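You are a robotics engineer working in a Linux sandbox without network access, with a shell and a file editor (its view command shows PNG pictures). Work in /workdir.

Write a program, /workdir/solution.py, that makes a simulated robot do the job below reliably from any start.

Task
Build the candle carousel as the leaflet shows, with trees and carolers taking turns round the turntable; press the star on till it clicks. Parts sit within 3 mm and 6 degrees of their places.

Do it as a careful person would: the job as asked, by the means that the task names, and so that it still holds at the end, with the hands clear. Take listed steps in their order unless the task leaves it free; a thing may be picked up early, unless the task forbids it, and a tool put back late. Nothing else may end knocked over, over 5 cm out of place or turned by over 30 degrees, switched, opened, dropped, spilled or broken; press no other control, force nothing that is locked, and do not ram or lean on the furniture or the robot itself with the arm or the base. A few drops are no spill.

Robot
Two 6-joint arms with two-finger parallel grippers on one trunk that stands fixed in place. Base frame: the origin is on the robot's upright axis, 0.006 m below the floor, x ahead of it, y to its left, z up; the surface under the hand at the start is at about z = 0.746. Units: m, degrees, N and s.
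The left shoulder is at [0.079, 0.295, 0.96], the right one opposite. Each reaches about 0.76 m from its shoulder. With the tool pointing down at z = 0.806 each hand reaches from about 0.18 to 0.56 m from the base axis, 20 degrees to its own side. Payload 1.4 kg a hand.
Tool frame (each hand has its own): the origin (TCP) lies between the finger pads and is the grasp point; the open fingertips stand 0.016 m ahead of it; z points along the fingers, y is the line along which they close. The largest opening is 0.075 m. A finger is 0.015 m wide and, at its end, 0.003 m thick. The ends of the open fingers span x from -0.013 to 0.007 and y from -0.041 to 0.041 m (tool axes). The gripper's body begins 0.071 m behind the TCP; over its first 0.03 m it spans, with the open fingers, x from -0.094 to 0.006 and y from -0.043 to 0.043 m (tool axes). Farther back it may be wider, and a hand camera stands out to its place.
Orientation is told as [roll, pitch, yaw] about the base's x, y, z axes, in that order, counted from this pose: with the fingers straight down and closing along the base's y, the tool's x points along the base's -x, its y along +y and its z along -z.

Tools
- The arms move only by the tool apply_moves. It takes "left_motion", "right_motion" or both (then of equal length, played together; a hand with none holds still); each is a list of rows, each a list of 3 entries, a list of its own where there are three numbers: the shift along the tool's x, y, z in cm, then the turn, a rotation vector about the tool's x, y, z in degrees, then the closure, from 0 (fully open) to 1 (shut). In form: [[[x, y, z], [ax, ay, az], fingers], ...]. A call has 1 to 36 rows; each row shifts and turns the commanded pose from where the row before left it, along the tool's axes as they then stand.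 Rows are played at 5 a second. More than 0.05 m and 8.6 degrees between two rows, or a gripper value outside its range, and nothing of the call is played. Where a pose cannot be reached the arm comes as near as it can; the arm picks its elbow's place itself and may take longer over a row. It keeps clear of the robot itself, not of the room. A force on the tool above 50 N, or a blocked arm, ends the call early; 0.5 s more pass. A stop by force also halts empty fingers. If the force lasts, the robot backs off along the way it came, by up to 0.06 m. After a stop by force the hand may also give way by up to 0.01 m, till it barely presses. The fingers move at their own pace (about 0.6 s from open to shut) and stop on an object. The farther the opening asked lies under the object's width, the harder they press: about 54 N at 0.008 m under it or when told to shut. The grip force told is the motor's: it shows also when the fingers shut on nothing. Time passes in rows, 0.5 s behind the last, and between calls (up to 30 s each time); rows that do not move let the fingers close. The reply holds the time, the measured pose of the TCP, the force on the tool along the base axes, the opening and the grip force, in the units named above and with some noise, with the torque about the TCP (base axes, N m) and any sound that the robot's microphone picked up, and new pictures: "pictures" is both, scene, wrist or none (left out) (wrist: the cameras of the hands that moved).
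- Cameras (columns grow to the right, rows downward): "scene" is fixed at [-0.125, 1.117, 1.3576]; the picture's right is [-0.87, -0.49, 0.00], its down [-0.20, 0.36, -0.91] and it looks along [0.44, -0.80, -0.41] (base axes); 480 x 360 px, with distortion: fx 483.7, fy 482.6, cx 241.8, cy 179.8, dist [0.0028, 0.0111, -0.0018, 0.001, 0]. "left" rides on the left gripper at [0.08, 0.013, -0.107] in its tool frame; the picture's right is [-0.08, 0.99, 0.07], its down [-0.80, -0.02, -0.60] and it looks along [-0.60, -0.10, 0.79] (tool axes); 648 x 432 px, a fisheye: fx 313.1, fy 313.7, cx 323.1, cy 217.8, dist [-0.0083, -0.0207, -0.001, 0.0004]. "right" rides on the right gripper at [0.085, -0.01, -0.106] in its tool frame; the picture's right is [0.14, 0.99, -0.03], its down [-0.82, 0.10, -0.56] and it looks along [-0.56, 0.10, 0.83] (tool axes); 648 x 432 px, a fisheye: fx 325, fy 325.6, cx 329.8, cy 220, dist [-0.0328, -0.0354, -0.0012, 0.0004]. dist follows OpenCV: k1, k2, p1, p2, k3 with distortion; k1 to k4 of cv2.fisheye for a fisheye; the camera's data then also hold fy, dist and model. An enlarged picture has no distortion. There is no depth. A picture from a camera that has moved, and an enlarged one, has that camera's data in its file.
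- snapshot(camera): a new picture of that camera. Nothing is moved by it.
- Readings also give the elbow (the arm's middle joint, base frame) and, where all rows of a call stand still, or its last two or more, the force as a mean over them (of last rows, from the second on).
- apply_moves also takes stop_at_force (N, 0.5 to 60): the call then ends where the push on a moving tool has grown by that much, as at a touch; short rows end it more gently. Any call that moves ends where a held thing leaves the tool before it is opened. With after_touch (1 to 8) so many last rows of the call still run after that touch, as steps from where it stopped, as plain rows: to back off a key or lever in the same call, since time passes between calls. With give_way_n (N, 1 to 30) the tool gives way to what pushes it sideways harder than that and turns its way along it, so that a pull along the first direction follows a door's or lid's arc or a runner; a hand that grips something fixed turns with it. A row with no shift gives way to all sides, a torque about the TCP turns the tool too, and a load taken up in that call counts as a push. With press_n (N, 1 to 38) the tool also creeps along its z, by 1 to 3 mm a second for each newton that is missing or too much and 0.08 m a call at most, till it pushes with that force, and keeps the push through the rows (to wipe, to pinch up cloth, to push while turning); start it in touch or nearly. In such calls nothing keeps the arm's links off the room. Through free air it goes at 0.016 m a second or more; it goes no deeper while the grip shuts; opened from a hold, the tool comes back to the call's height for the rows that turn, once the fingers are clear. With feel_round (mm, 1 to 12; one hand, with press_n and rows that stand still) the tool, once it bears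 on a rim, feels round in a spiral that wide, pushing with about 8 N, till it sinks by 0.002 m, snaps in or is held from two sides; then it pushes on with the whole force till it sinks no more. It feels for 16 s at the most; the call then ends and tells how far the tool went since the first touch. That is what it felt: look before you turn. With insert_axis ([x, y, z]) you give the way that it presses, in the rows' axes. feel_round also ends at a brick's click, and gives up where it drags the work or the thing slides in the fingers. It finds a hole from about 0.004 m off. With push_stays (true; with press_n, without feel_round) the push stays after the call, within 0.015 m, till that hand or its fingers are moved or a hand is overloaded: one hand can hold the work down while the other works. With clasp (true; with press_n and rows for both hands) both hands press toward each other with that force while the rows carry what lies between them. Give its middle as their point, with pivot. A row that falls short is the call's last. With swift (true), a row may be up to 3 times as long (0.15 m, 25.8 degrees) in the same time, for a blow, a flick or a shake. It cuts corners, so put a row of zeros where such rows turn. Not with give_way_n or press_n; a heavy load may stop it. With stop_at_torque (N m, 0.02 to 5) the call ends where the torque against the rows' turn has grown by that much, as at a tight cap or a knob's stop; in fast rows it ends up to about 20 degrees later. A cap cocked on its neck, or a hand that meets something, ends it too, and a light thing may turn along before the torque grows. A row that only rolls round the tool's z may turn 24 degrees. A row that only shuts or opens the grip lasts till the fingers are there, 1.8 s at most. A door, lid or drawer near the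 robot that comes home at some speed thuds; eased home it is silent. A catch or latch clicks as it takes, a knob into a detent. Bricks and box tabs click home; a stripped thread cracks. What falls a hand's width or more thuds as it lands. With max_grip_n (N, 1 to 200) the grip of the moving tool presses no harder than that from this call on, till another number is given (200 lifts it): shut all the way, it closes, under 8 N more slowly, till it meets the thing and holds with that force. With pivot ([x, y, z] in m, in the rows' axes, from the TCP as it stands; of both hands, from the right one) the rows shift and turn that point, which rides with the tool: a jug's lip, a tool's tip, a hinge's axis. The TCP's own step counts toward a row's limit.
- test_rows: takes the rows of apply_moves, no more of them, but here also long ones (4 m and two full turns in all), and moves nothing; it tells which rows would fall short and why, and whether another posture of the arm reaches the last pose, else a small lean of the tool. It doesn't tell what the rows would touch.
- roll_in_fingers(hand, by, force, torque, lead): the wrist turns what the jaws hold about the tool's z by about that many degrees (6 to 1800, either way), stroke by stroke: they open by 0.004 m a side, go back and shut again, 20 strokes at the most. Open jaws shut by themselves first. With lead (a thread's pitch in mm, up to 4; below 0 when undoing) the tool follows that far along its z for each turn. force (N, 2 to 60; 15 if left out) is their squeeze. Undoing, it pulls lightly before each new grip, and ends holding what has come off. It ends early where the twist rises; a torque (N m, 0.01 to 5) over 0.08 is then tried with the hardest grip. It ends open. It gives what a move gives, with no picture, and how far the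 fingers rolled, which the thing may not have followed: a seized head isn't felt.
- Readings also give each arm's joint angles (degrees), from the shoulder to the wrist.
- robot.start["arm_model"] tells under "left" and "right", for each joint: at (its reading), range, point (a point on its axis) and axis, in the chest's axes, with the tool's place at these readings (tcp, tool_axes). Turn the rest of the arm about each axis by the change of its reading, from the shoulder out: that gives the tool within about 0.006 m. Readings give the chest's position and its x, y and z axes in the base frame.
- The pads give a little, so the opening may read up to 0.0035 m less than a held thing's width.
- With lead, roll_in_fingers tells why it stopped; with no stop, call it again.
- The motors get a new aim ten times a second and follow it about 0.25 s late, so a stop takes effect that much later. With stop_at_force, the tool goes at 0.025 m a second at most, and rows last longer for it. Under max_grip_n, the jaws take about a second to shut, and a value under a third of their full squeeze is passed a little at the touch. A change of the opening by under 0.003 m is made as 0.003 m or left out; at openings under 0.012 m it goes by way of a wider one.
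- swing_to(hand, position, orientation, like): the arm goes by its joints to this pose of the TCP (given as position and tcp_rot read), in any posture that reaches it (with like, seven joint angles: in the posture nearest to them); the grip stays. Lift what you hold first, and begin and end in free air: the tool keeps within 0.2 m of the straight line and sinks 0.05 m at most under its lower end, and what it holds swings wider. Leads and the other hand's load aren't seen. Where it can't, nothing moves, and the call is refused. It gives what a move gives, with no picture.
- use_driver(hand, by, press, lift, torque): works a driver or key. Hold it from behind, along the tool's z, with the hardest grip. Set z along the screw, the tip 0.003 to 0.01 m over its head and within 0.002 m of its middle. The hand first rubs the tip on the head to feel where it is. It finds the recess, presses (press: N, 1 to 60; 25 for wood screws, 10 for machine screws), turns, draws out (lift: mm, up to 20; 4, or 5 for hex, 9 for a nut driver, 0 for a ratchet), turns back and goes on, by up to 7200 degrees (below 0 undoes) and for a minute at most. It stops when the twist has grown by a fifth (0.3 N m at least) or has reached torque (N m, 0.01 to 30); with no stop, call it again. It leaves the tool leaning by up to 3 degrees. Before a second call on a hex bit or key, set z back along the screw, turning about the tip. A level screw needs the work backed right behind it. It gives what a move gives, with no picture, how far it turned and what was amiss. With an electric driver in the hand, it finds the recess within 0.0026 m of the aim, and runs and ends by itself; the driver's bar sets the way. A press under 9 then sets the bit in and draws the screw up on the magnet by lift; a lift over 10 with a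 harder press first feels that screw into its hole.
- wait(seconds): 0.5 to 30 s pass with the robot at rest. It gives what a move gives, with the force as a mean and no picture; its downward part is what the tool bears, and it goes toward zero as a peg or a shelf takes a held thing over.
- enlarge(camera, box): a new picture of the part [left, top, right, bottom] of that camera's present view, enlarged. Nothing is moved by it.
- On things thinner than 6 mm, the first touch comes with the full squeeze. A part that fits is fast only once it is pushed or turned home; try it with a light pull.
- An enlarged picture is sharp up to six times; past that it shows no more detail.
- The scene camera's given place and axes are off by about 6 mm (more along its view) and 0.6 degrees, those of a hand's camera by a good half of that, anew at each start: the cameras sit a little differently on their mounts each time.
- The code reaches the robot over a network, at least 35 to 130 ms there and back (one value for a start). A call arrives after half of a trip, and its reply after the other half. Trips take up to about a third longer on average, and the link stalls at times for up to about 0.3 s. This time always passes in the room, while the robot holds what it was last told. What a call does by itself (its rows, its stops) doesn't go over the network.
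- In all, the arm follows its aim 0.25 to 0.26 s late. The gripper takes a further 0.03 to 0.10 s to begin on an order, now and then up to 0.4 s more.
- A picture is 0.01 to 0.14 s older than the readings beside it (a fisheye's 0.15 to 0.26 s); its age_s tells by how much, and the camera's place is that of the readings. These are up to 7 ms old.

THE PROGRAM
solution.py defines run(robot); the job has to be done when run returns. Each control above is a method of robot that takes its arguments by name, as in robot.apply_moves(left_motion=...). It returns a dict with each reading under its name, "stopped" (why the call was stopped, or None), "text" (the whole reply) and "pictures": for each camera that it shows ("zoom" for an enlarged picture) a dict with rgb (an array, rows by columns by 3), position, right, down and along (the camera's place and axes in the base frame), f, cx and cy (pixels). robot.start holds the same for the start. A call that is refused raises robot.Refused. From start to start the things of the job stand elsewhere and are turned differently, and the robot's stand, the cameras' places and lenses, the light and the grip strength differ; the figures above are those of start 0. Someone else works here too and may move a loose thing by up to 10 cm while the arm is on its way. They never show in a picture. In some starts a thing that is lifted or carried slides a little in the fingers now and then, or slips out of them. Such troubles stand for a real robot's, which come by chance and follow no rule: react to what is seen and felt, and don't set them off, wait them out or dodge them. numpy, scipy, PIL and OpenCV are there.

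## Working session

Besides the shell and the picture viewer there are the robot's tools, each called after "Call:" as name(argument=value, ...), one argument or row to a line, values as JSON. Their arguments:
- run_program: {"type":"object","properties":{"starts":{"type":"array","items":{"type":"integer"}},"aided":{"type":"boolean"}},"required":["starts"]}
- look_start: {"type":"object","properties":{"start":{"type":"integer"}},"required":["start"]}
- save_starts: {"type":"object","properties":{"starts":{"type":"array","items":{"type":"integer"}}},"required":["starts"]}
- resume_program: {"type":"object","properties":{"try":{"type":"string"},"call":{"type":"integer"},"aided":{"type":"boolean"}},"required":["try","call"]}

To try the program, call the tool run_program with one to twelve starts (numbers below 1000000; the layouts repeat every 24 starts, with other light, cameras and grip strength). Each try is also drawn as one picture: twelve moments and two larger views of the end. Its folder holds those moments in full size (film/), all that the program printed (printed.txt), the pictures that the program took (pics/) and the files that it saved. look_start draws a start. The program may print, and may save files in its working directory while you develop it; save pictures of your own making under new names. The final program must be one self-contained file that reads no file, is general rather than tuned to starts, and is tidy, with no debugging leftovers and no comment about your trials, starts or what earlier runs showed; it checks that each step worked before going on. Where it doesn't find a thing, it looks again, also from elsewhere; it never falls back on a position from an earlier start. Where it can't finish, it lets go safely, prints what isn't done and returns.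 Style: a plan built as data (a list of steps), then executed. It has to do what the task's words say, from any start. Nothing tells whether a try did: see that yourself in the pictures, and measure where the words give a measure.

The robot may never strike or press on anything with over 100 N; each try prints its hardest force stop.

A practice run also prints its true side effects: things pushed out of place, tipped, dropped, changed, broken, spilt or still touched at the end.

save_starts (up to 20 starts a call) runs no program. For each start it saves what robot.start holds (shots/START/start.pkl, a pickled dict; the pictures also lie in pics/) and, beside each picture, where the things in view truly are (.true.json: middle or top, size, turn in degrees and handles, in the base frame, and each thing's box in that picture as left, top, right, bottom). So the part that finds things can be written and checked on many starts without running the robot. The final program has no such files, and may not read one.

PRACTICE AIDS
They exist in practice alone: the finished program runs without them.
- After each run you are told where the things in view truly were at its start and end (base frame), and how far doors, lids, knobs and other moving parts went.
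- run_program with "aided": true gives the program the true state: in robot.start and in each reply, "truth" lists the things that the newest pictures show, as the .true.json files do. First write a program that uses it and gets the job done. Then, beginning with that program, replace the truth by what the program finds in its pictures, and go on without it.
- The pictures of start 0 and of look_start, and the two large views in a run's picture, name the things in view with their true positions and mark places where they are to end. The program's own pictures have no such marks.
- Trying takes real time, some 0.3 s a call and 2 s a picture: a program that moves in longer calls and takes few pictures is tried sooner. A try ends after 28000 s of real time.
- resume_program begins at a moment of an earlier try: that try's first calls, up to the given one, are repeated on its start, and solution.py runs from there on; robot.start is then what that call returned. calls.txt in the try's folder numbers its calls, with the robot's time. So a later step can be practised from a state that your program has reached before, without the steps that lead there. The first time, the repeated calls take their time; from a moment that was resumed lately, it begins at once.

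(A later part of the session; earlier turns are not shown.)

View /tmp/m_scene.png

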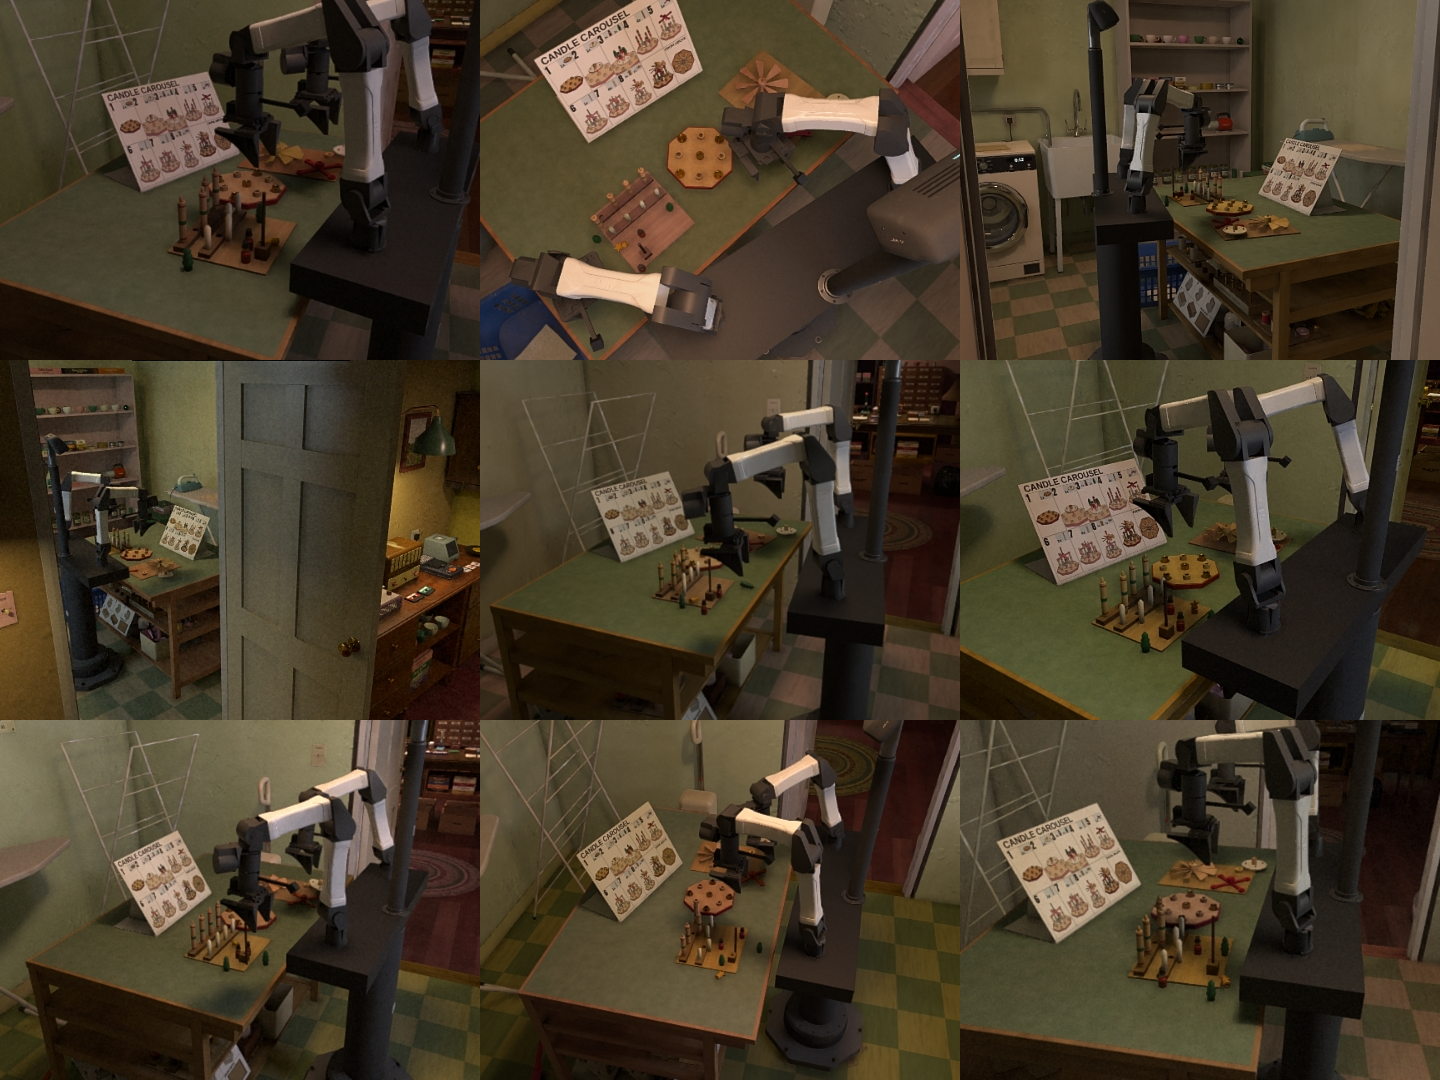

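View /tmp/m_left.png

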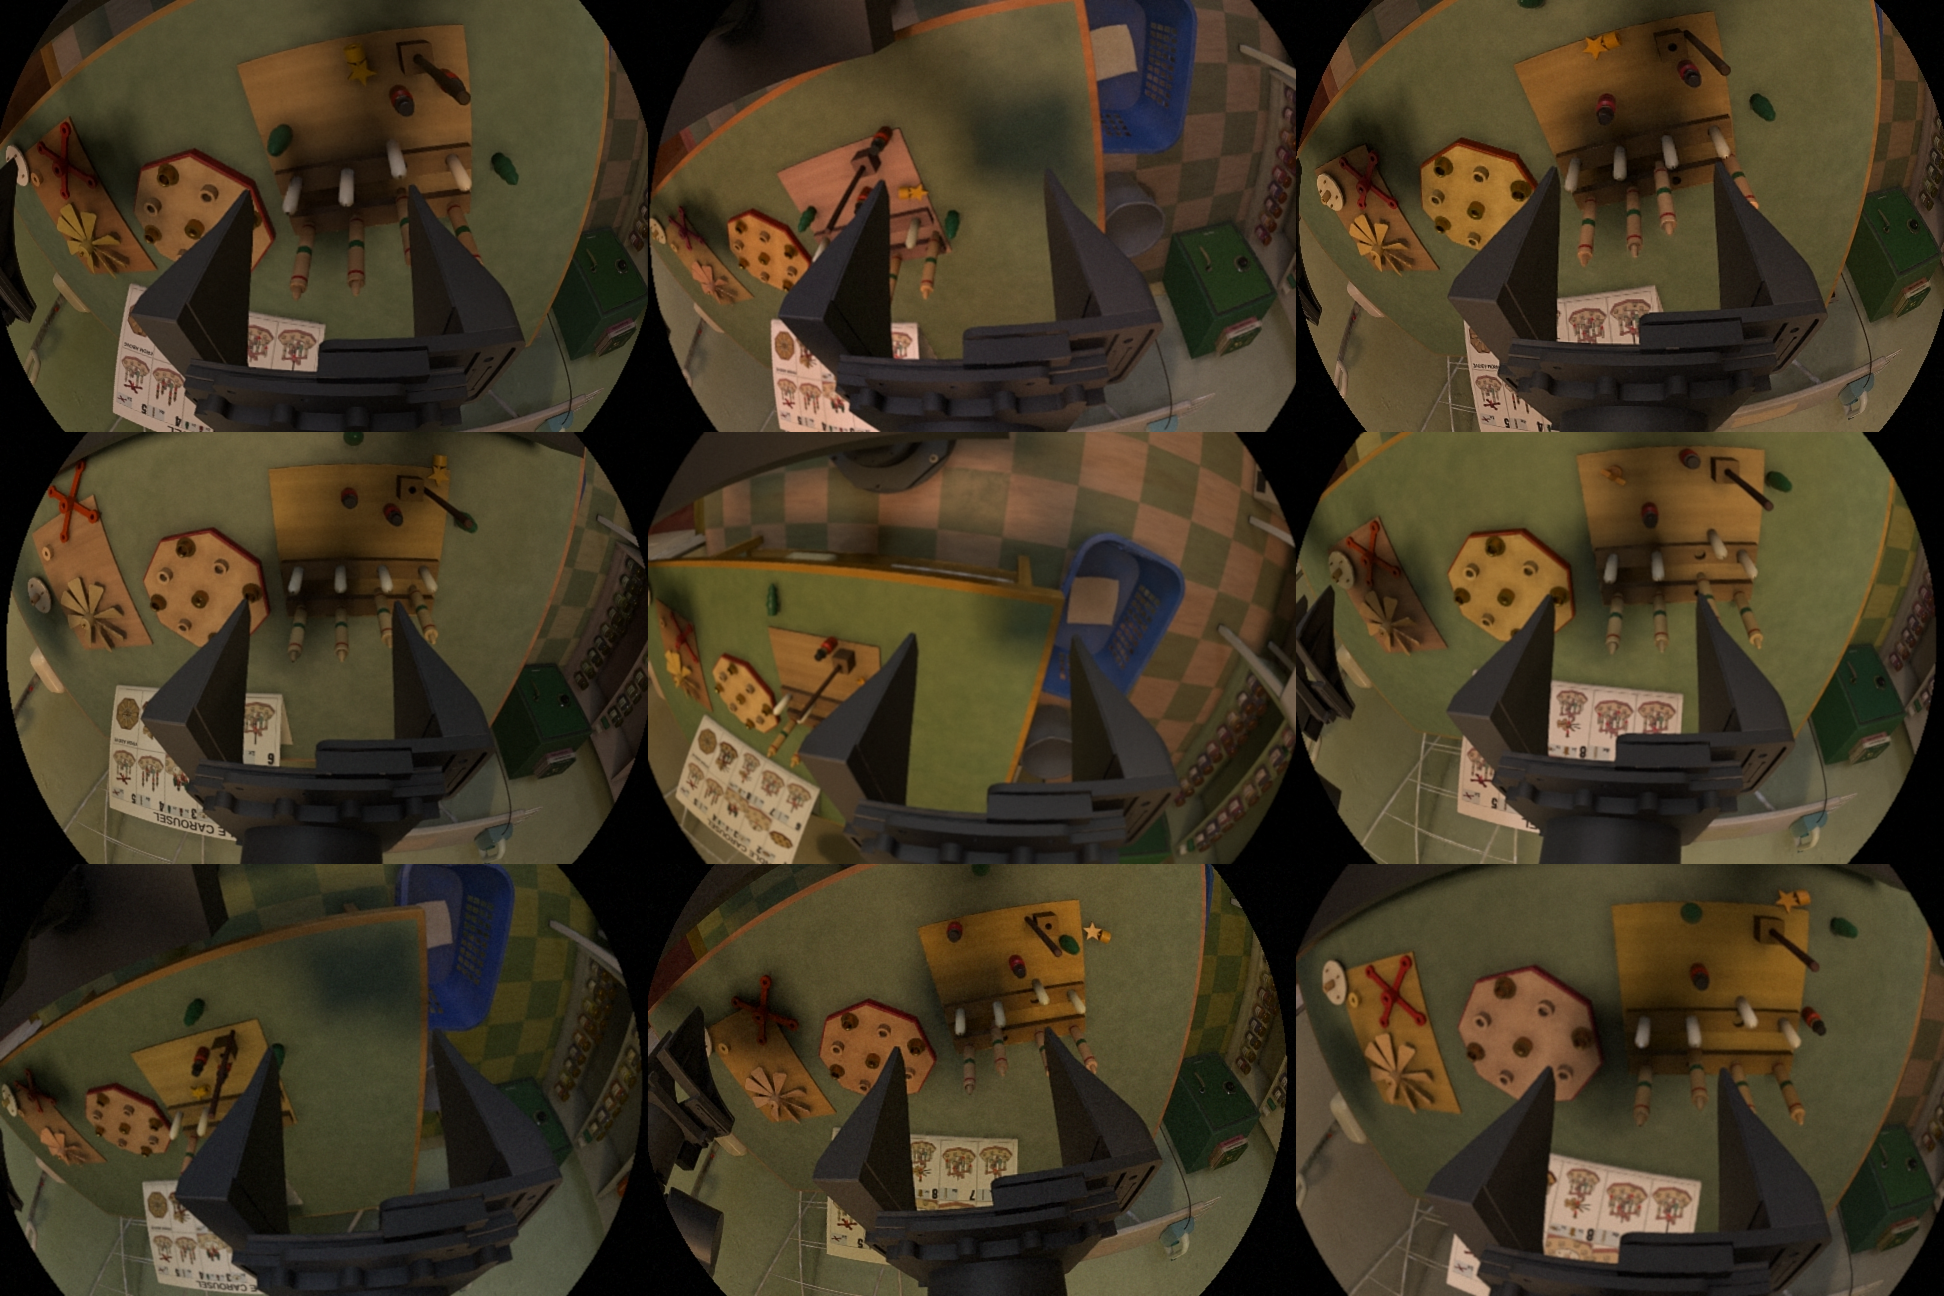

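View /tmp/m_right.png

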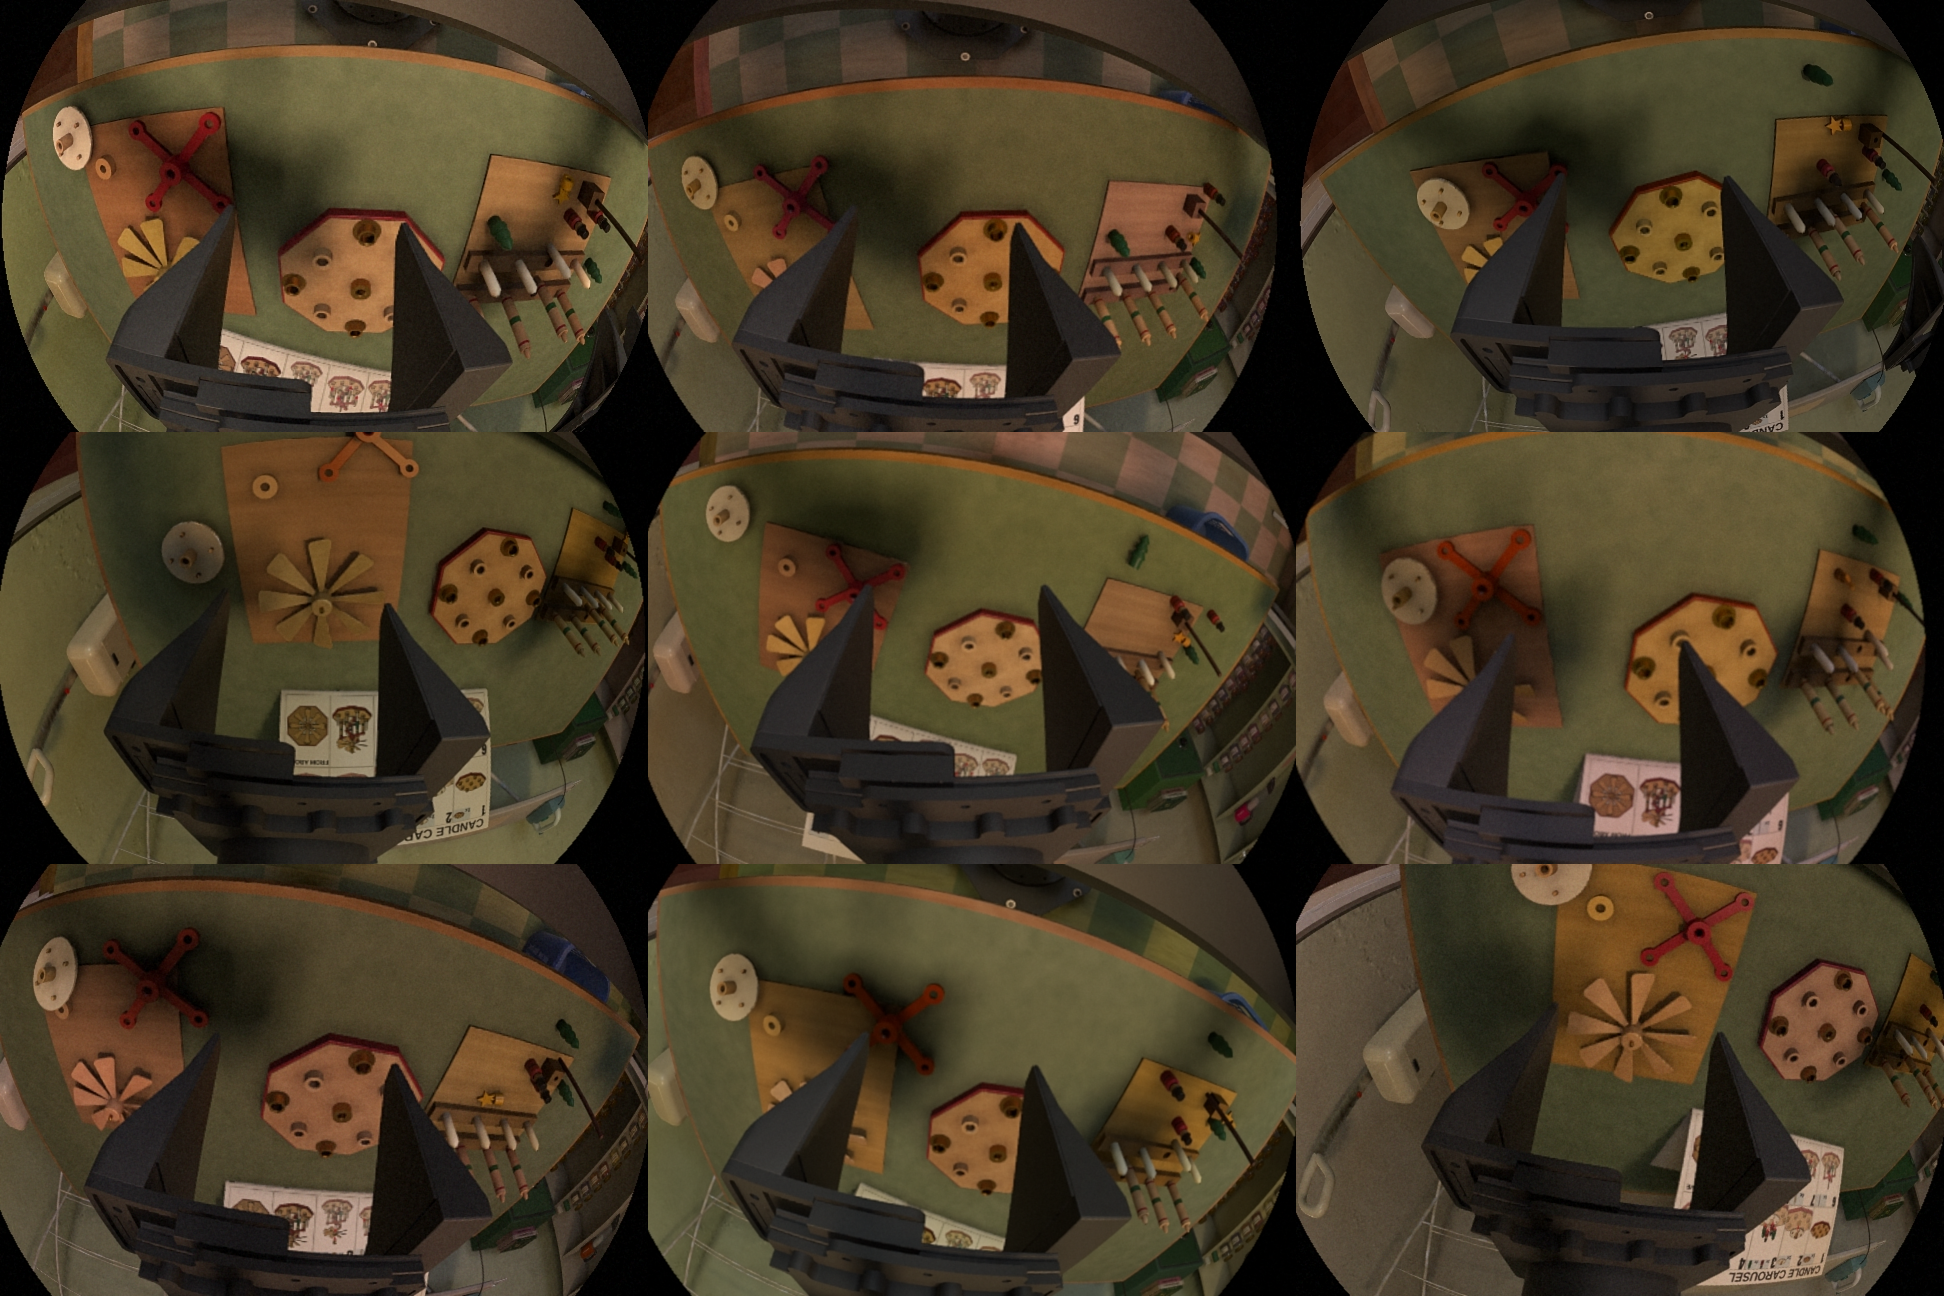

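```bash
cd /workdir; mkdir -p dev; cat > dev/truth.py <<'E'
import json,glob,numpy as np
def truth(s):
    out={}
    for f in glob.glob(f'/workdir/shots/{s}/pics/*.true.json'):
        for t in json.load(open(f))['things']:
            t=dict(t); t.pop('box',None)
            out[(t['name'],tuple(t.get('centre',t.get('top'))))]=t
    return list(out.values())
if __name__=='__main__':
    import collections
    by=collections.defaultdict(list)
    for s in range(40):
        for t in truth(s): by[t['name']].append((s,t))
    for n,l in by.items():
        c=np.array([t['centre'] for s,t in l]); sz=np.array([t['size'] for s,t in l])
        print(n,len(l),'c',c.min(0),c.max(0),'size',sz.min(0),sz.max(0),'tilt',[(s,t['tilt']) for s,t in l if t['tilt']], set(k for s,t in l for k in t))
    for s,t in by['carousel base']: print(s,t['centre'],t['size'],t['yaw'],t['foot_top_z'])
E
python3 dev/truth.py
```

```text
carousel base 40 c [ 0.382 -0.169  0.746] [0.587 0.133 0.765] size [0.191 0.191 0.03 ] [0.216 0.216 0.033] tilt [] {'size', 'tilt', 'name', 'centre', 'foot_top_z', 'yaw'}
carousel turntable 40 c [ 0.253 -0.491  0.751] [ 0.486 -0.251  0.777] size [0.087 0.087 0.039] [0.098 0.098 0.044] tilt [(6, 24), (7, 16), (9, 24), (10, 21), (11, 24), (12, 1), (17, 24), (18, 24), (19, 24), (23, 24), (30, 24), (31, 16), (33, 24), (34, 16), (35, 24), (36, 1)] {'size', 'tilt', 'name', 'centre', 'foot_top_z', 'yaw'}
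green fir tree 80 c [0.164 0.02  0.741] [0.528 0.517 0.783] size [0.022 0.022 0.051] [0.025 0.025 0.058] tilt [(4, 96), (20, 96), (28, 97)] {'size', 'tilt', 'name', 'centre', 'foot_top_z', 'yaw'}
red caroler 80 c [0.191 0.126 0.754] [0.57  0.503 0.781] size [0.019 0.019 0.046] [0.022 0.022 0.052] tilt [(18, 90), (20, 90), (22, 91)] {'size', 'tilt', 'name', 'centre', 'foot_top_z', 'yaw'}
carousel pillar 160 c [ 0.372 -0.006  0.797] [0.613 0.44  0.821] size [0.016 0.016 0.118] [0.018 0.018 0.134] tilt [] {'size', 'tilt', 'name', 'centre', 'foot_top_z', 'yaw'}
carousel candle 160 c [0.332 0.007 0.769] [0.562 0.443 0.79 ] size [0.013 0.013 0.064] [0.015 0.015 0.072] tilt [] {'size', 'tilt', 'name', 'centre', 'foot_top_z', 'yaw'}
carousel cross 40 c [ 0.224 -0.385  0.748] [ 0.511 -0.113  0.767] size [0.11  0.109 0.022] [0.125 0.123 0.025] tilt [(3, 5), (27, 5)] {'size', 'tilt', 'name', 'centre', 'foot_top_z', 'yaw'}
carousel spindle 40 c [0.222 0.179 0.81 ] [0.447 0.398 0.836] size [0.007 0.007 0.144] [0.008 0.008 0.163] tilt [(2, 1), (6, 1), (8, 2), (23, 3), (26, 1), (30, 1), (32, 4)] {'size', 'tilt', 'name', 'centre', 'foot_top_z', 'yaw'}
0 [0.488, 0.005, 0.762] [0.215, 0.215, 0.033] -83.0 [0.746, 0.779]
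1 [0.465, 0.076, 0.757] [0.191, 0.191, 0.03] -80.0 [0.742, 0.771]
2 [0.48, 0.016, 0.762] [0.191, 0.191, 0.03] -73.0 [0.748, 0.777]
3 [0.416, -0.018, 0.76] [0.2, 0.2, 0.031] -86.0 [0.745, 0.776]
4 [0.577, -0.105, 0.746] [0.193, 0.193, 0.03] -100.0 [0.731, 0.761]
5 [0.467, 0.023, 0.753] [0.194, 0.194, 0.03] -93.0 [0.738, 0.768]
6 [0.482, 0.082, 0.754] [0.202, 0.202, 0.031] -88.0 [0.739, 0.77]
7 [0.5, 0.029, 0.76] [0.194, 0.194, 0.03] -82.0 [0.745, 0.775]
8 [0.404, -0.007, 0.761] [0.2, 0.2, 0.031] -83.0 [0.746, 0.777]
9 [0.569, 0.021, 0.753] [0.2, 0.2, 0.031] -85.0 [0.737, 0.768]
10 [0.587, 0.092, 0.756] [0.198, 0.198, 0.031] -75.0 [0.741, 0.772]
11 [0.469, -0.099, 0.757] [0.202, 0.202, 0.031] -101.0 [0.742, 0.773]
12 [0.435, 0.133, 0.756] [0.198, 0.198, 0.031] -87.0 [0.741, 0.772]
13 [0.506, -0.023, 0.755] [0.194, 0.194, 0.03] -105.0 [0.74, 0.77]
14 [0.471, -0.05, 0.748] [0.193, 0.193, 0.03] -85.0 [0.733, 0.763]
15 [0.512, -0.054, 0.758] [0.193, 0.193, 0.03] -103.0 [0.743, 0.773]
16 [0.555, 0.022, 0.765] [0.215, 0.215, 0.033] -83.0 [0.748, 0.782]
17 [0.382, 0.01, 0.746] [0.196, 0.196, 0.03] -88.0 [0.731, 0.762]
18 [0.543, -0.058, 0.764] [0.212, 0.212, 0.033] -100.0 [0.748, 0.781]
19 [0.51, 0.053, 0.757] [0.199, 0.199, 0.031] -94.0 [0.741, 0.772]
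20 [0.402, 0.081, 0.759] [0.216, 0.216, 0.033] -89.0 [0.743, 0.776]
21 [0.485, -0.169, 0.76] [0.192, 0.192, 0.03] -106.0 [0.745, 0.775]
22 [0.418, -0.018, 0.762] [0.2, 0.2, 0.031] -100.0 [0.747, 0.778]
23 [0.401, 0.017, 0.749] [0.193, 0.193, 0.03] -75.0 [0.734, 0.764]
24 [0.488, 0.005, 0.762] [0.215, 0.215, 0.033] -83.0 [0.746, 0.779]
25 [0.465, 0.076, 0.757] [0.191, 0.191, 0.03] -80.0 [0.742, 0.771]
26 [0.48, 0.016, 0.762] [0.191, 0.191, 0.03] -73.0 [0.748, 0.777]
27 [0.416, -0.018, 0.76] [0.2, 0.2, 0.031] -86.0 [0.745, 0.776]
28 [0.577, -0.105, 0.746] [0.193, 0.193, 0.03] -100.0 [0.731, 0.761]
29 [0.467, 0.023, 0.753] [0.194, 0.194, 0.03] -93.0 [0.738, 0.768]
30 [0.482, 0.082, 0.754] [0.202, 0.202, 0.031] -88.0 [0.739, 0.77]
31 [0.5, 0.029, 0.76] [0.194, 0.194, 0.03] -82.0 [0.745, 0.775]
32 [0.404, -0.007, 0.761] [0.2, 0.2, 0.031] -83.0 [0.746, 0.777]
33 [0.569, 0.021, 0.753] [0.2, 0.2, 0.031] -85.0 [0.737, 0.768]
34 [0.587, 0.092, 0.756] [0.198, 0.198, 0.031] -75.0 [0.741, 0.772]
35 [0.469, -0.099, 0.757] [0.202, 0.202, 0.031] -101.0 [0.742, 0.773]
36 [0.435, 0.133, 0.756] [0.198, 0.198, 0.031] -87.0 [0.741, 0.772]
37 [0.506, -0.023, 0.755] [0.194, 0.194, 0.03] -105.0 [0.74, 0.77]
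38 [0.471, -0.05, 0.748] [0.193, 0.193, 0.03] -85.0 [0.733, 0.763]
39 [0.512, -0.054, 0.758] [0.193, 0.193, 0.03] -103.0 [0.743, 0.773]
```

Call:
look_start(
  start=1,
)

```text
time: 0.0
left_position: [0.2128, 0.5122, 0.9877]
left_tcp_rot: [0.9, 0.0, 0.0]
left_contact_force: [-0.1, -0.1, -0.6]
left_torque: [-0.03, -0.01, -0.01]
left_opening: 0.0749
left_grip_force: 0.0
left_joint angles: [-46.8, 3.2, 0.0, 99.6, 76.7, 90.6, -46.8]
left_elbow: [0.084, 0.3249, 1.224]
right_position: [0.272, -0.008, 0.9604]
right_tcp_rot: [0.3, 0.2, 0.2]
right_contact_force: [0.2, 0.5, 0.2]
right_torque: [-0.02, -0.01, 0.02]
right_opening: 0.0749
right_grip_force: 0.0
right_joint angles: [48.6, 26.1, 0.0, 76.9, 77.0, 89.7, 48.4]
right_elbow: [0.15, -0.1978, 1.197]
chest position: [0.0001, -0.0, 0.9601]
chest axes: [[1.0, 0.0, 0.0], [0.0, 1.0, 0.0], [0.0, 0.0, 1.0]]
pictures: runs/003_start1/pics/000_scene.png, runs/003_start1/pics/000_right.png, runs/003_start1/pics/000_left.png
```

```bash
cd /workdir; cat > solution.py <<'E'
import numpy as np, pickle
def run(robot):
    r=robot.enlarge(camera='scene',box=[50,0,230,140])
    print({k:v for k,v in r.items() if k!='pictures'})
    for c,p in r['pictures'].items(): print(c,{a:(b if a!='rgb' else b.shape) for a,b in p.items()})
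    for b in ([60,20,150,90],[130,0,220,70],[90,70,180,140],[150,35,230,100],[100,160,220,280],[180,115,270,200],[235,45,335,120]):
        robot.enlarge(camera='scene',box=b)
    r=robot.enlarge(camera='right',box=[20,130,200,260])
    for c,p in r['pictures'].items(): print(c,{a:(b if a!='rgb' else b.shape) for a,b in p.items()})
    r=robot.enlarge(camera='right',box=[420,170,620,360])
    for c,p in r['pictures'].items(): print(c,{a:(b if a!='rgb' else b.shape) for a,b in p.items()})
    print(dir(robot))
    print(robot.start.get('truth'))
E
```

```text
(no output)
```

Call:
run_program(
  starts=[1],
  aided=true,
)

```text
start 1: the program ran to its end; ended at 1 s after 10 calls; force stops 0; side effects: none; picture: runs/004_start1/film.png
truly, at the start (base frame, m): carousel base middle [0.465, 0.076, 0.757], turned -80.0 degrees; carousel turntable middle [0.373, -0.365, 0.761], turned 52.0 degrees; green fir tree middle [0.414, 0.449, 0.767], turned -63.0 degrees; red caroler middle [0.36, 0.337, 0.77], turned -95.0 degrees; green fir tree middle [0.38, 0.232, 0.773], turned -81.0 degrees; red caroler middle [0.277, 0.386, 0.77], turned 72.0 degrees; carousel pillar middle [0.441, 0.42, 0.807], turned 83.0 degrees; carousel candle middle [0.408, 0.399, 0.779], turned 173.0 degrees; carousel pillar middle [0.471, 0.355, 0.807], turned 60.0 degrees; carousel candle middle [0.416, 0.346, 0.779], turned 28.0 degrees; carousel pillar middle [0.48, 0.302, 0.807], turned 25.0 degrees; carousel candle middle [0.425, 0.293, 0.779], turned -52.0 degrees; carousel pillar middle [0.488, 0.249, 0.807], turned -81.0 degrees; carousel candle middle [0.433, 0.24, 0.779], turned -81.0 degrees; carousel cross middle [0.387, -0.185, 0.758], turned -169.0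 degrees; carousel spindle middle [0.306, 0.356, 0.819], turned 34.0 degrees
truly, at the end (base frame, m): carousel base middle [0.465, 0.076, 0.757], turned -80.0 degrees; carousel turntable middle [0.373, -0.365, 0.761], turned 52.0 degrees; green fir tree middle [0.414, 0.449, 0.767], turned -63.0 degrees; red caroler middle [0.36, 0.337, 0.77], turned -95.0 degrees; green fir tree middle [0.38, 0.232, 0.773], turned -81.0 degrees; red caroler middle [0.277, 0.386, 0.77], turned 72.0 degrees; carousel pillar middle [0.441, 0.42, 0.807], turned 83.0 degrees; carousel candle middle [0.408, 0.399, 0.779], turned 173.0 degrees; carousel pillar middle [0.471, 0.355, 0.807], turned 60.0 degrees; carousel candle middle [0.416, 0.346, 0.779], turned 28.0 degrees; carousel pillar middle [0.48, 0.302, 0.807], turned 25.0 degrees; carousel candle middle [0.425, 0.293, 0.779], turned -52.0 degrees; carousel pillar middle [0.488, 0.249, 0.807], turned -81.0 degrees; carousel candle middle [0.433, 0.24, 0.779], turned -81.0 degrees; carousel cross middle [0.387, -0.185, 0.758], turned -169.0 degrees; carousel spindle middle [0.306, 0.356, 0.819], turned 34.0 degrees
__reduce_ex__', '__repr__', '__setattr__', '__sizeof__', '__static_attributes__', '__str__', '__subclasshook__', '__weakref__', '_answer', '_n', 'start']
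[{'name': 'carousel base', 'centre': [0.465, 0.076, 0.757], 'size': [0.191, 0.191, 0.03], 'yaw': -80.0, 'tilt': 0, 'foot_top_z': [0.742, 0.771]}, {'name': 'carousel turntable', 'centre': [0.373, -0.365, 0.761], 'size': [0.087, 0.087, 0.039], 'yaw': 52.0, 'tilt': 0, 'foot_top_z': [0.742, 0.781]}, {'name': 'green fir tree', 'centre': [0.414, 0.449, 0.767], 'size': [0.022, 0.022, 0.051], 'yaw': -63.0, 'tilt': 0, 'foot_top_z': [0.742, 0.793]}, {'name': 'red caroler', 'centre': [0.36, 0.337, 0.77], 'size': [0.019, 0.019, 0.046], 'yaw': -95.0, 'tilt': 0, 'foot_top_z': [0.747, 0.794]}, {'name': 'green fir tree', 'centre': [0.38, 0.232, 0.773], 'size': [0.022, 0.022, 0.051], 'yaw': -81.0, 'tilt': 0, 'foot_top_z': [0.747, 0.798]}, {'name': 'red caroler', 'centre': [0.277, 0.386, 0.77], 'size': [0.019, 0.019, 0.046], 'yaw': 72.0, 'tilt': 0, 'foot_top_z': [0.747, 0.794]}, {'name': 'carousel pillar', 'centre': [0.441, 0.42, 0.807], 'size': [0.016, 0.016, 0.118], 'yaw': 83.0, 'tilt': 0, 'foot_top_z': [0.747, 0.866]}, {'name': 'carousel candle', 'centre': [0.408, 0.399, 0.779], 'size': [0.013, 0.013, 0.064], 'yaw': 173.0, 'tilt': 0, 'foot_top_z': [0.747, 0.811]}, {'name': 'carousel pillar', 'centre': [0.471, 0.355, 0.807], 'size': [0.016, 0.016, 0.118], 'yaw': 60.0, 'tilt': 0, 'foot_top_z': [0.747, 0.866]}, {'name': 'carousel candle', 'centre': [0.416, 0.346, 0.779], 'size': [0.013, 0.013, 0.064], 'yaw': 28.0, 'tilt': 0, 'foot_top_z': [0.747, 0.811]}, {'name': 'carousel pillar', 'centre': [0.48, 0.302, 0.807], 'size': [0.016, 0.016, 0.118], 'yaw': 25.0, 'tilt': 0, 'foot_top_z': [0.747, 0.866]}, {'name': 'carousel candle', 'centre': [0.425, 0.293, 0.779], 'size': [0.013, 0.013, 0.064], 'yaw': -52.0, 'tilt': 0, 'foot_top_z': [0.747, 0.811]}, {'name': 'carousel pillar', 'centre': [0.488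, 0.249, 0.807], 'size': [0.016, 0.016, 0.118], 'yaw': -81.0, 'tilt': 0, 'foot_top_z': [0.747, 0.866]}, {'name': 'carousel candle', 'centre': [0.433, 0.24, 0.779], 'size': [0.013, 0.013, 0.064], 'yaw': -81.0, 'tilt': 0, 'foot_top_z': [0.747, 0.811]}, {'name': 'carousel cross', 'centre': [0.387, -0.185, 0.758], 'size': [0.11, 0.109, 0.022], 'yaw': -169.0, 'tilt': 0, 'foot_top_z': [0.747, 0.77]}, {'name': 'carousel spindle', 'centre': [0.306, 0.356, 0.819], 'size': [0.007, 0.007, 0.144], 'yaw': 34.0, 'tilt': 0, 'foot_top_z': [0.747, 0.892]}]
```

```bash
cd /workdir; ls -R runs/004_start1; head -c 5000 runs/004_start1/printed.txt; cat runs/004_start1/calls.txt
```

```text
runs/004_start1:
calls.txt
film
film.png
pics
printed.txt
solution.py

runs/004_start1/film:
00_0s.png
01_0s.png
02_0s.png
03_0s.png
04_0s.png
05_0s.png
06_1s.png
07_1s.png
08_1s.png
09_1s.png
10_1s.png
11_1s.png

runs/004_start1/pics:
000_left.json
000_left.png
000_right.json
000_right.png
000_scene.json
000_scene.png
001_zoom.json
001_zoom.png
002_zoom.json
002_zoom.png
003_zoom.json
003_zoom.png
004_zoom.json
004_zoom.png
005_zoom.json
005_zoom.png
006_zoom.json
006_zoom.png
007_zoom.json
007_zoom.png
008_zoom.json
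008_zoom.png
009_zoom.json
009_zoom.png
010_zoom.json
010_zoom.png
{'stopped': None, 'text': '2.56 times; it has an f, cx and cy of its own', '2.56 times; it has an f, cx and cy of its own': '', 'truth': [{'name': 'carousel base', 'centre': [0.465, 0.076, 0.757], 'size': [0.191, 0.191, 0.03], 'yaw': -80.0, 'tilt': 0, 'foot_top_z': [0.742, 0.771]}, {'name': 'carousel turntable', 'centre': [0.373, -0.365, 0.761], 'size': [0.087, 0.087, 0.039], 'yaw': 52.0, 'tilt': 0, 'foot_top_z': [0.742, 0.781]}, {'name': 'green fir tree', 'centre': [0.414, 0.449, 0.767], 'size': [0.022, 0.022, 0.051], 'yaw': -63.0, 'tilt': 0, 'foot_top_z': [0.742, 0.793]}, {'name': 'red caroler', 'centre': [0.36, 0.337, 0.77], 'size': [0.019, 0.019, 0.046], 'yaw': -95.0, 'tilt': 0, 'foot_top_z': [0.747, 0.794]}, {'name': 'green fir tree', 'centre': [0.38, 0.232, 0.773], 'size': [0.022, 0.022, 0.051], 'yaw': -81.0, 'tilt': 0, 'foot_top_z': [0.747, 0.798]}, {'name': 'red caroler', 'centre': [0.277, 0.386, 0.77], 'size': [0.019, 0.019, 0.046], 'yaw': 72.0, 'tilt': 0, 'foot_top_z': [0.747, 0.794]}, {'name': 'carousel pillar', 'centre': [0.441, 0.42, 0.807], 'size': [0.016, 0.016, 0.118], 'yaw': 83.0, 'tilt': 0, 'foot_top_z': [0.747, 0.866]}, {'name': 'carousel candle', 'centre': [0.408, 0.399, 0.779], 'size': [0.013, 0.013, 0.064], 'yaw': 173.0, 'tilt': 0, 'foot_top_z': [0.747, 0.811]}, {'name': 'carousel pillar', 'centre': [0.471, 0.355, 0.807], 'size': [0.016, 0.016, 0.118], 'yaw': 60.0, 'tilt': 0, 'foot_top_z': [0.747, 0.866]}, {'name': 'carousel candle', 'centre': [0.416, 0.346, 0.779], 'size': [0.013, 0.013, 0.064], 'yaw': 28.0, 'tilt': 0, 'foot_top_z': [0.747, 0.811]}, {'name': 'carousel pillar', 'centre': [0.48, 0.302, 0.807], 'size': [0.016, 0.016, 0.118], 'yaw': 25.0, 'tilt': 0, 'foot_top_z': [0.747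, 0.866]}, {'name': 'carousel candle', 'centre': [0.425, 0.293, 0.779], 'size': [0.013, 0.013, 0.064], 'yaw': -52.0, 'tilt': 0, 'foot_top_z': [0.747, 0.811]}, {'name': 'carousel pillar', 'centre': [0.488, 0.249, 0.807], 'size': [0.016, 0.016, 0.118], 'yaw': -81.0, 'tilt': 0, 'foot_top_z': [0.747, 0.866]}, {'name': 'carousel candle', 'centre': [0.433, 0.24, 0.779], 'size': [0.013, 0.013, 0.064], 'yaw': -81.0, 'tilt': 0, 'foot_top_z': [0.747, 0.811]}, {'name': 'carousel cross', 'centre': [0.387, -0.185, 0.758], 'size': [0.11, 0.109, 0.022], 'yaw': -169.0, 'tilt': 0, 'foot_top_z': [0.747, 0.77]}, {'name': 'carousel spindle', 'centre': [0.306, 0.356, 0.819], 'size': [0.007, 0.007, 0.144], 'yaw': 34.0, 'tilt': 0, 'foot_top_z': [0.747, 0.892]}]}
zoom {'position': array([0.0134, 0.3271, 2.1078]), 'right': array([-0.5491, -0.8358,  0.    ]), 'down': array([-0.792 ,  0.5204, -0.3192]), 'along': array([ 0.2668, -0.1753, -0.9477]), 'f': 1261.7, 'cx': 471.7, 'cy': 458.7, 'age_s': 0.024, 'rgb': (358, 480, 3)}
zoom {'position': array([ 0.1898, -0.0149,  1.0704]), 'right': array([-0.137 ,  0.9903,  0.024 ]), 'down': array([0.8343, 0.1022, 0.5418]), 'along': array([ 0.534 ,  0.0942, -0.8403]), 'f': 554.6, 'cx': 839.4, 'cy': 409.6, 'age_s': 0.179, 'rgb': (648, 648, 3)}
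zoom {'position': array([ 0.1898, -0.0149,  1.0704]), 'right': array([-0.137 ,  0.9903,  0.024 ]), 'down': array([0.8343, 0.1022, 0.5418]), 'along': array([ 0.534 ,  0.0942, -0.8403]), 'f': 262.4, 'cx': 85.1, 'cy': 85.1, 'age_s': 0.192, 'rgb': (648, 648, 3)}
['Refused', '__class__', '__copy__', '__deepcopy__', '__delattr__', '__dict__', '__dir__', '__doc__', '__eq__', '__firstlineno__', '__format__', '__ge__', '__getattr__', '__getattribute__', '__getstate__', '__gt__', '__hash__', '__init__', '__init_subclass__', '__le__', '__lt__', '__module__', '__ne__', '__new__', '__reduce__', '__reduce_ex__', '__repr__', '__setattr__', '__sizeof__', '__static_attributes__', '__str__', '__subclasshook__', '__weakref__', '_answer', '_n', 'start']
[{'name': 'carousel base', 'centre': [0.465, 0.076, 0.757], 'size': [0.191, 0.191, 0.03], 'yaw': -80.0, 'tilt': 0, 'foot_top_z': [0.742, 0.771]}, {'name': 'carousel turntable', 'centre': [0.373, -0.365, 0.761], 'size': [0.087, 0.087, 0.039], 'yaw': 52.0, 'tilt': 0, 'foot_top_z': [0.742, 0.781]}, {'name': 'green fir tree', 'centre': [0.414, 0.449, 0.767], 'size': [0.022, 0.022, 0.051], 'yaw': -63.0, 'tilt': 0, 'foot_top_z': [0.742, 0.793]}, {'name': 'red caroler', 'centre': [0.36, 0.337, 0.77], 'size': [0.019, 0.019, 0.046], 'yaw': -95.0, 'tilt': 0, 'foot_top_z': [0.747, 0.794]}, {'name': 'green fir tree', 'centre': [0.38, 0.232, 0.773], 'size': [0.022, 0.022, 0.051], 'yaw': -81.0, 'tilt': 0, 'foot_top_z': [0.747, 0.798]}, {'name': 'red caroler', 'centre': [0.277, 0.386, 0.77], 'size': [0.019, 0.019, 0.046], 'yaw': 72.0, 'tilt': 0, 'foot_top_z': [0.747, 0.794]}, {'name': 'carousel pillar', 'centre': [0.441, 0.42, 0.807], 'size': [0.016, 0.016, 0.118], 'yaw': 83.0, 'tilt': 0, 'foot_top_z': [0.747, 0.866]}, {'name': 'carousel candle', 'centre':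 [0.408, 0.399, 0.779], 'size': [0.013, 0.013, 0.064], 'yaw': 173.0, 'tilt': 0, 'foot_top_z': [0.747, 0.811]}, {'name': 'carousel pillar', 'centre': [0.471, 0.355, 0.807], 'size': [0.016, 0.011 0.1 s enlarge
2 0.1 s enlarge
3 0.2 s enlarge
4 0.3 s enlarge
5 0.3 s enlarge
6 0.4 s enlarge
7 0.5 s enlarge
8 0.6 s enlarge
9 0.6 s enlarge
10 0.7 s enlarge
```

View /workdir/runs/004_start1/film.png

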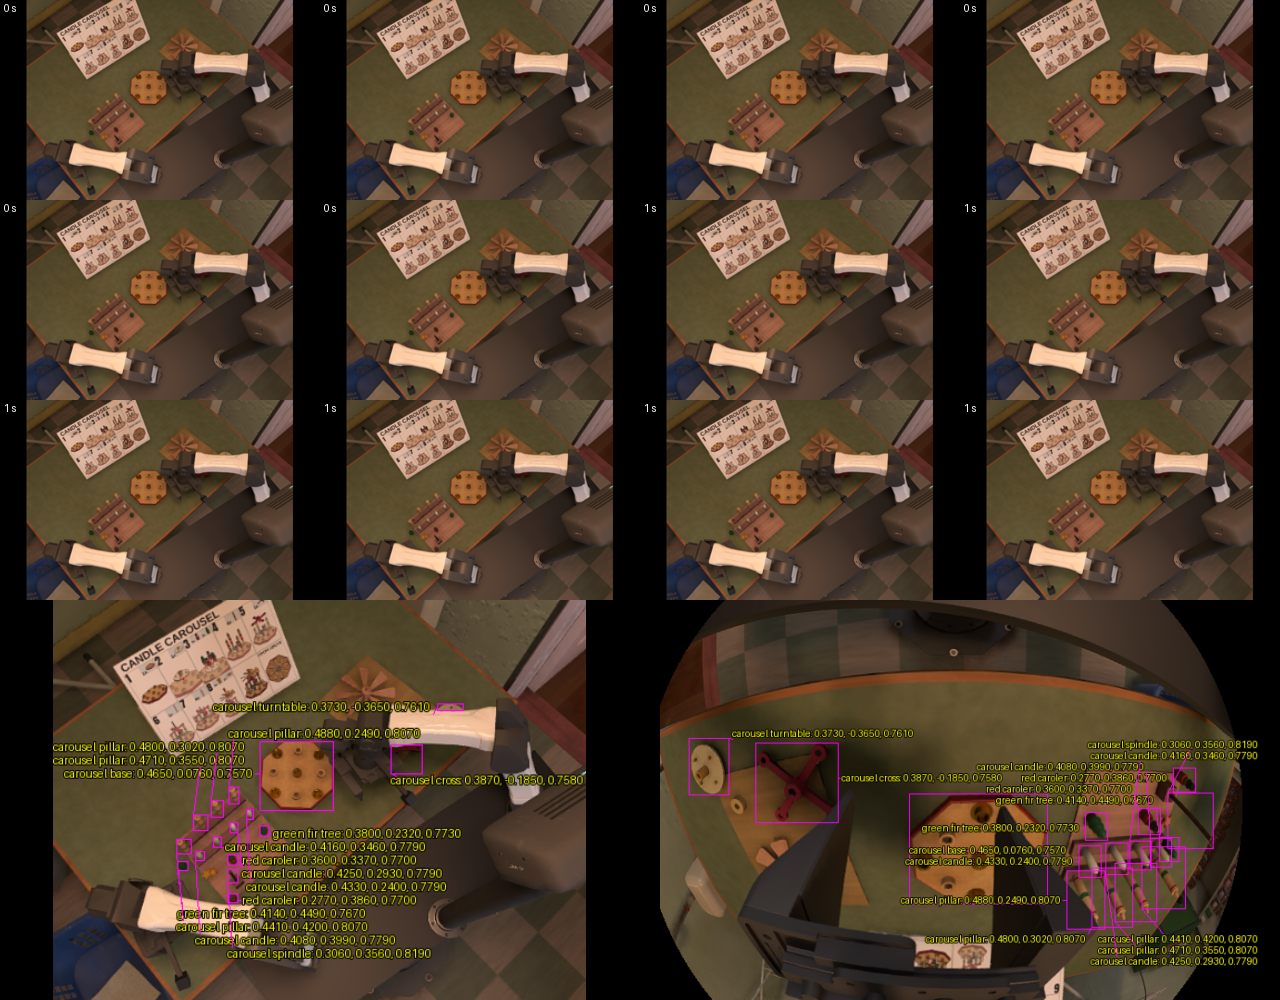

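```bash
cd /workdir; cat > dev/mont.py <<'E'
#!/usr/bin/env python3
import sys
from PIL import Image, ImageDraw
def mont(files,out,cols=3,w=None):
    ims=[Image.open(f).convert('RGB') for f in files]
    if w: ims=[i.resize((w,int(i.height*w/i.width)),Image.LANCZOS) for i in ims]
    W=max(i.width for i in ims);H=max(i.height for i in ims)
    im=Image.new('RGB',(W*min(cols,len(ims)),H*((len(ims)+cols-1)//cols)))
    d=ImageDraw.Draw(im)
    for k,i in enumerate(ims):
        im.paste(i,((k%cols)*W,(k//cols)*H)); d.text(((k%cols)*W+3,(k//cols)*H+3),files[k].split('/')[-1],fill=(255,255,0))
    im.save(out)
if __name__=='__main__':
    mont(sys.argv[3:],'/tmp/m.png',int(sys.argv[1]),int(sys.argv[2]) or None)
E
chmod +x dev/mont.py; dev/mont.py 3 600 runs/004_start1/pics/00[1-9]_zoom.png
```

```text
(no output)
```

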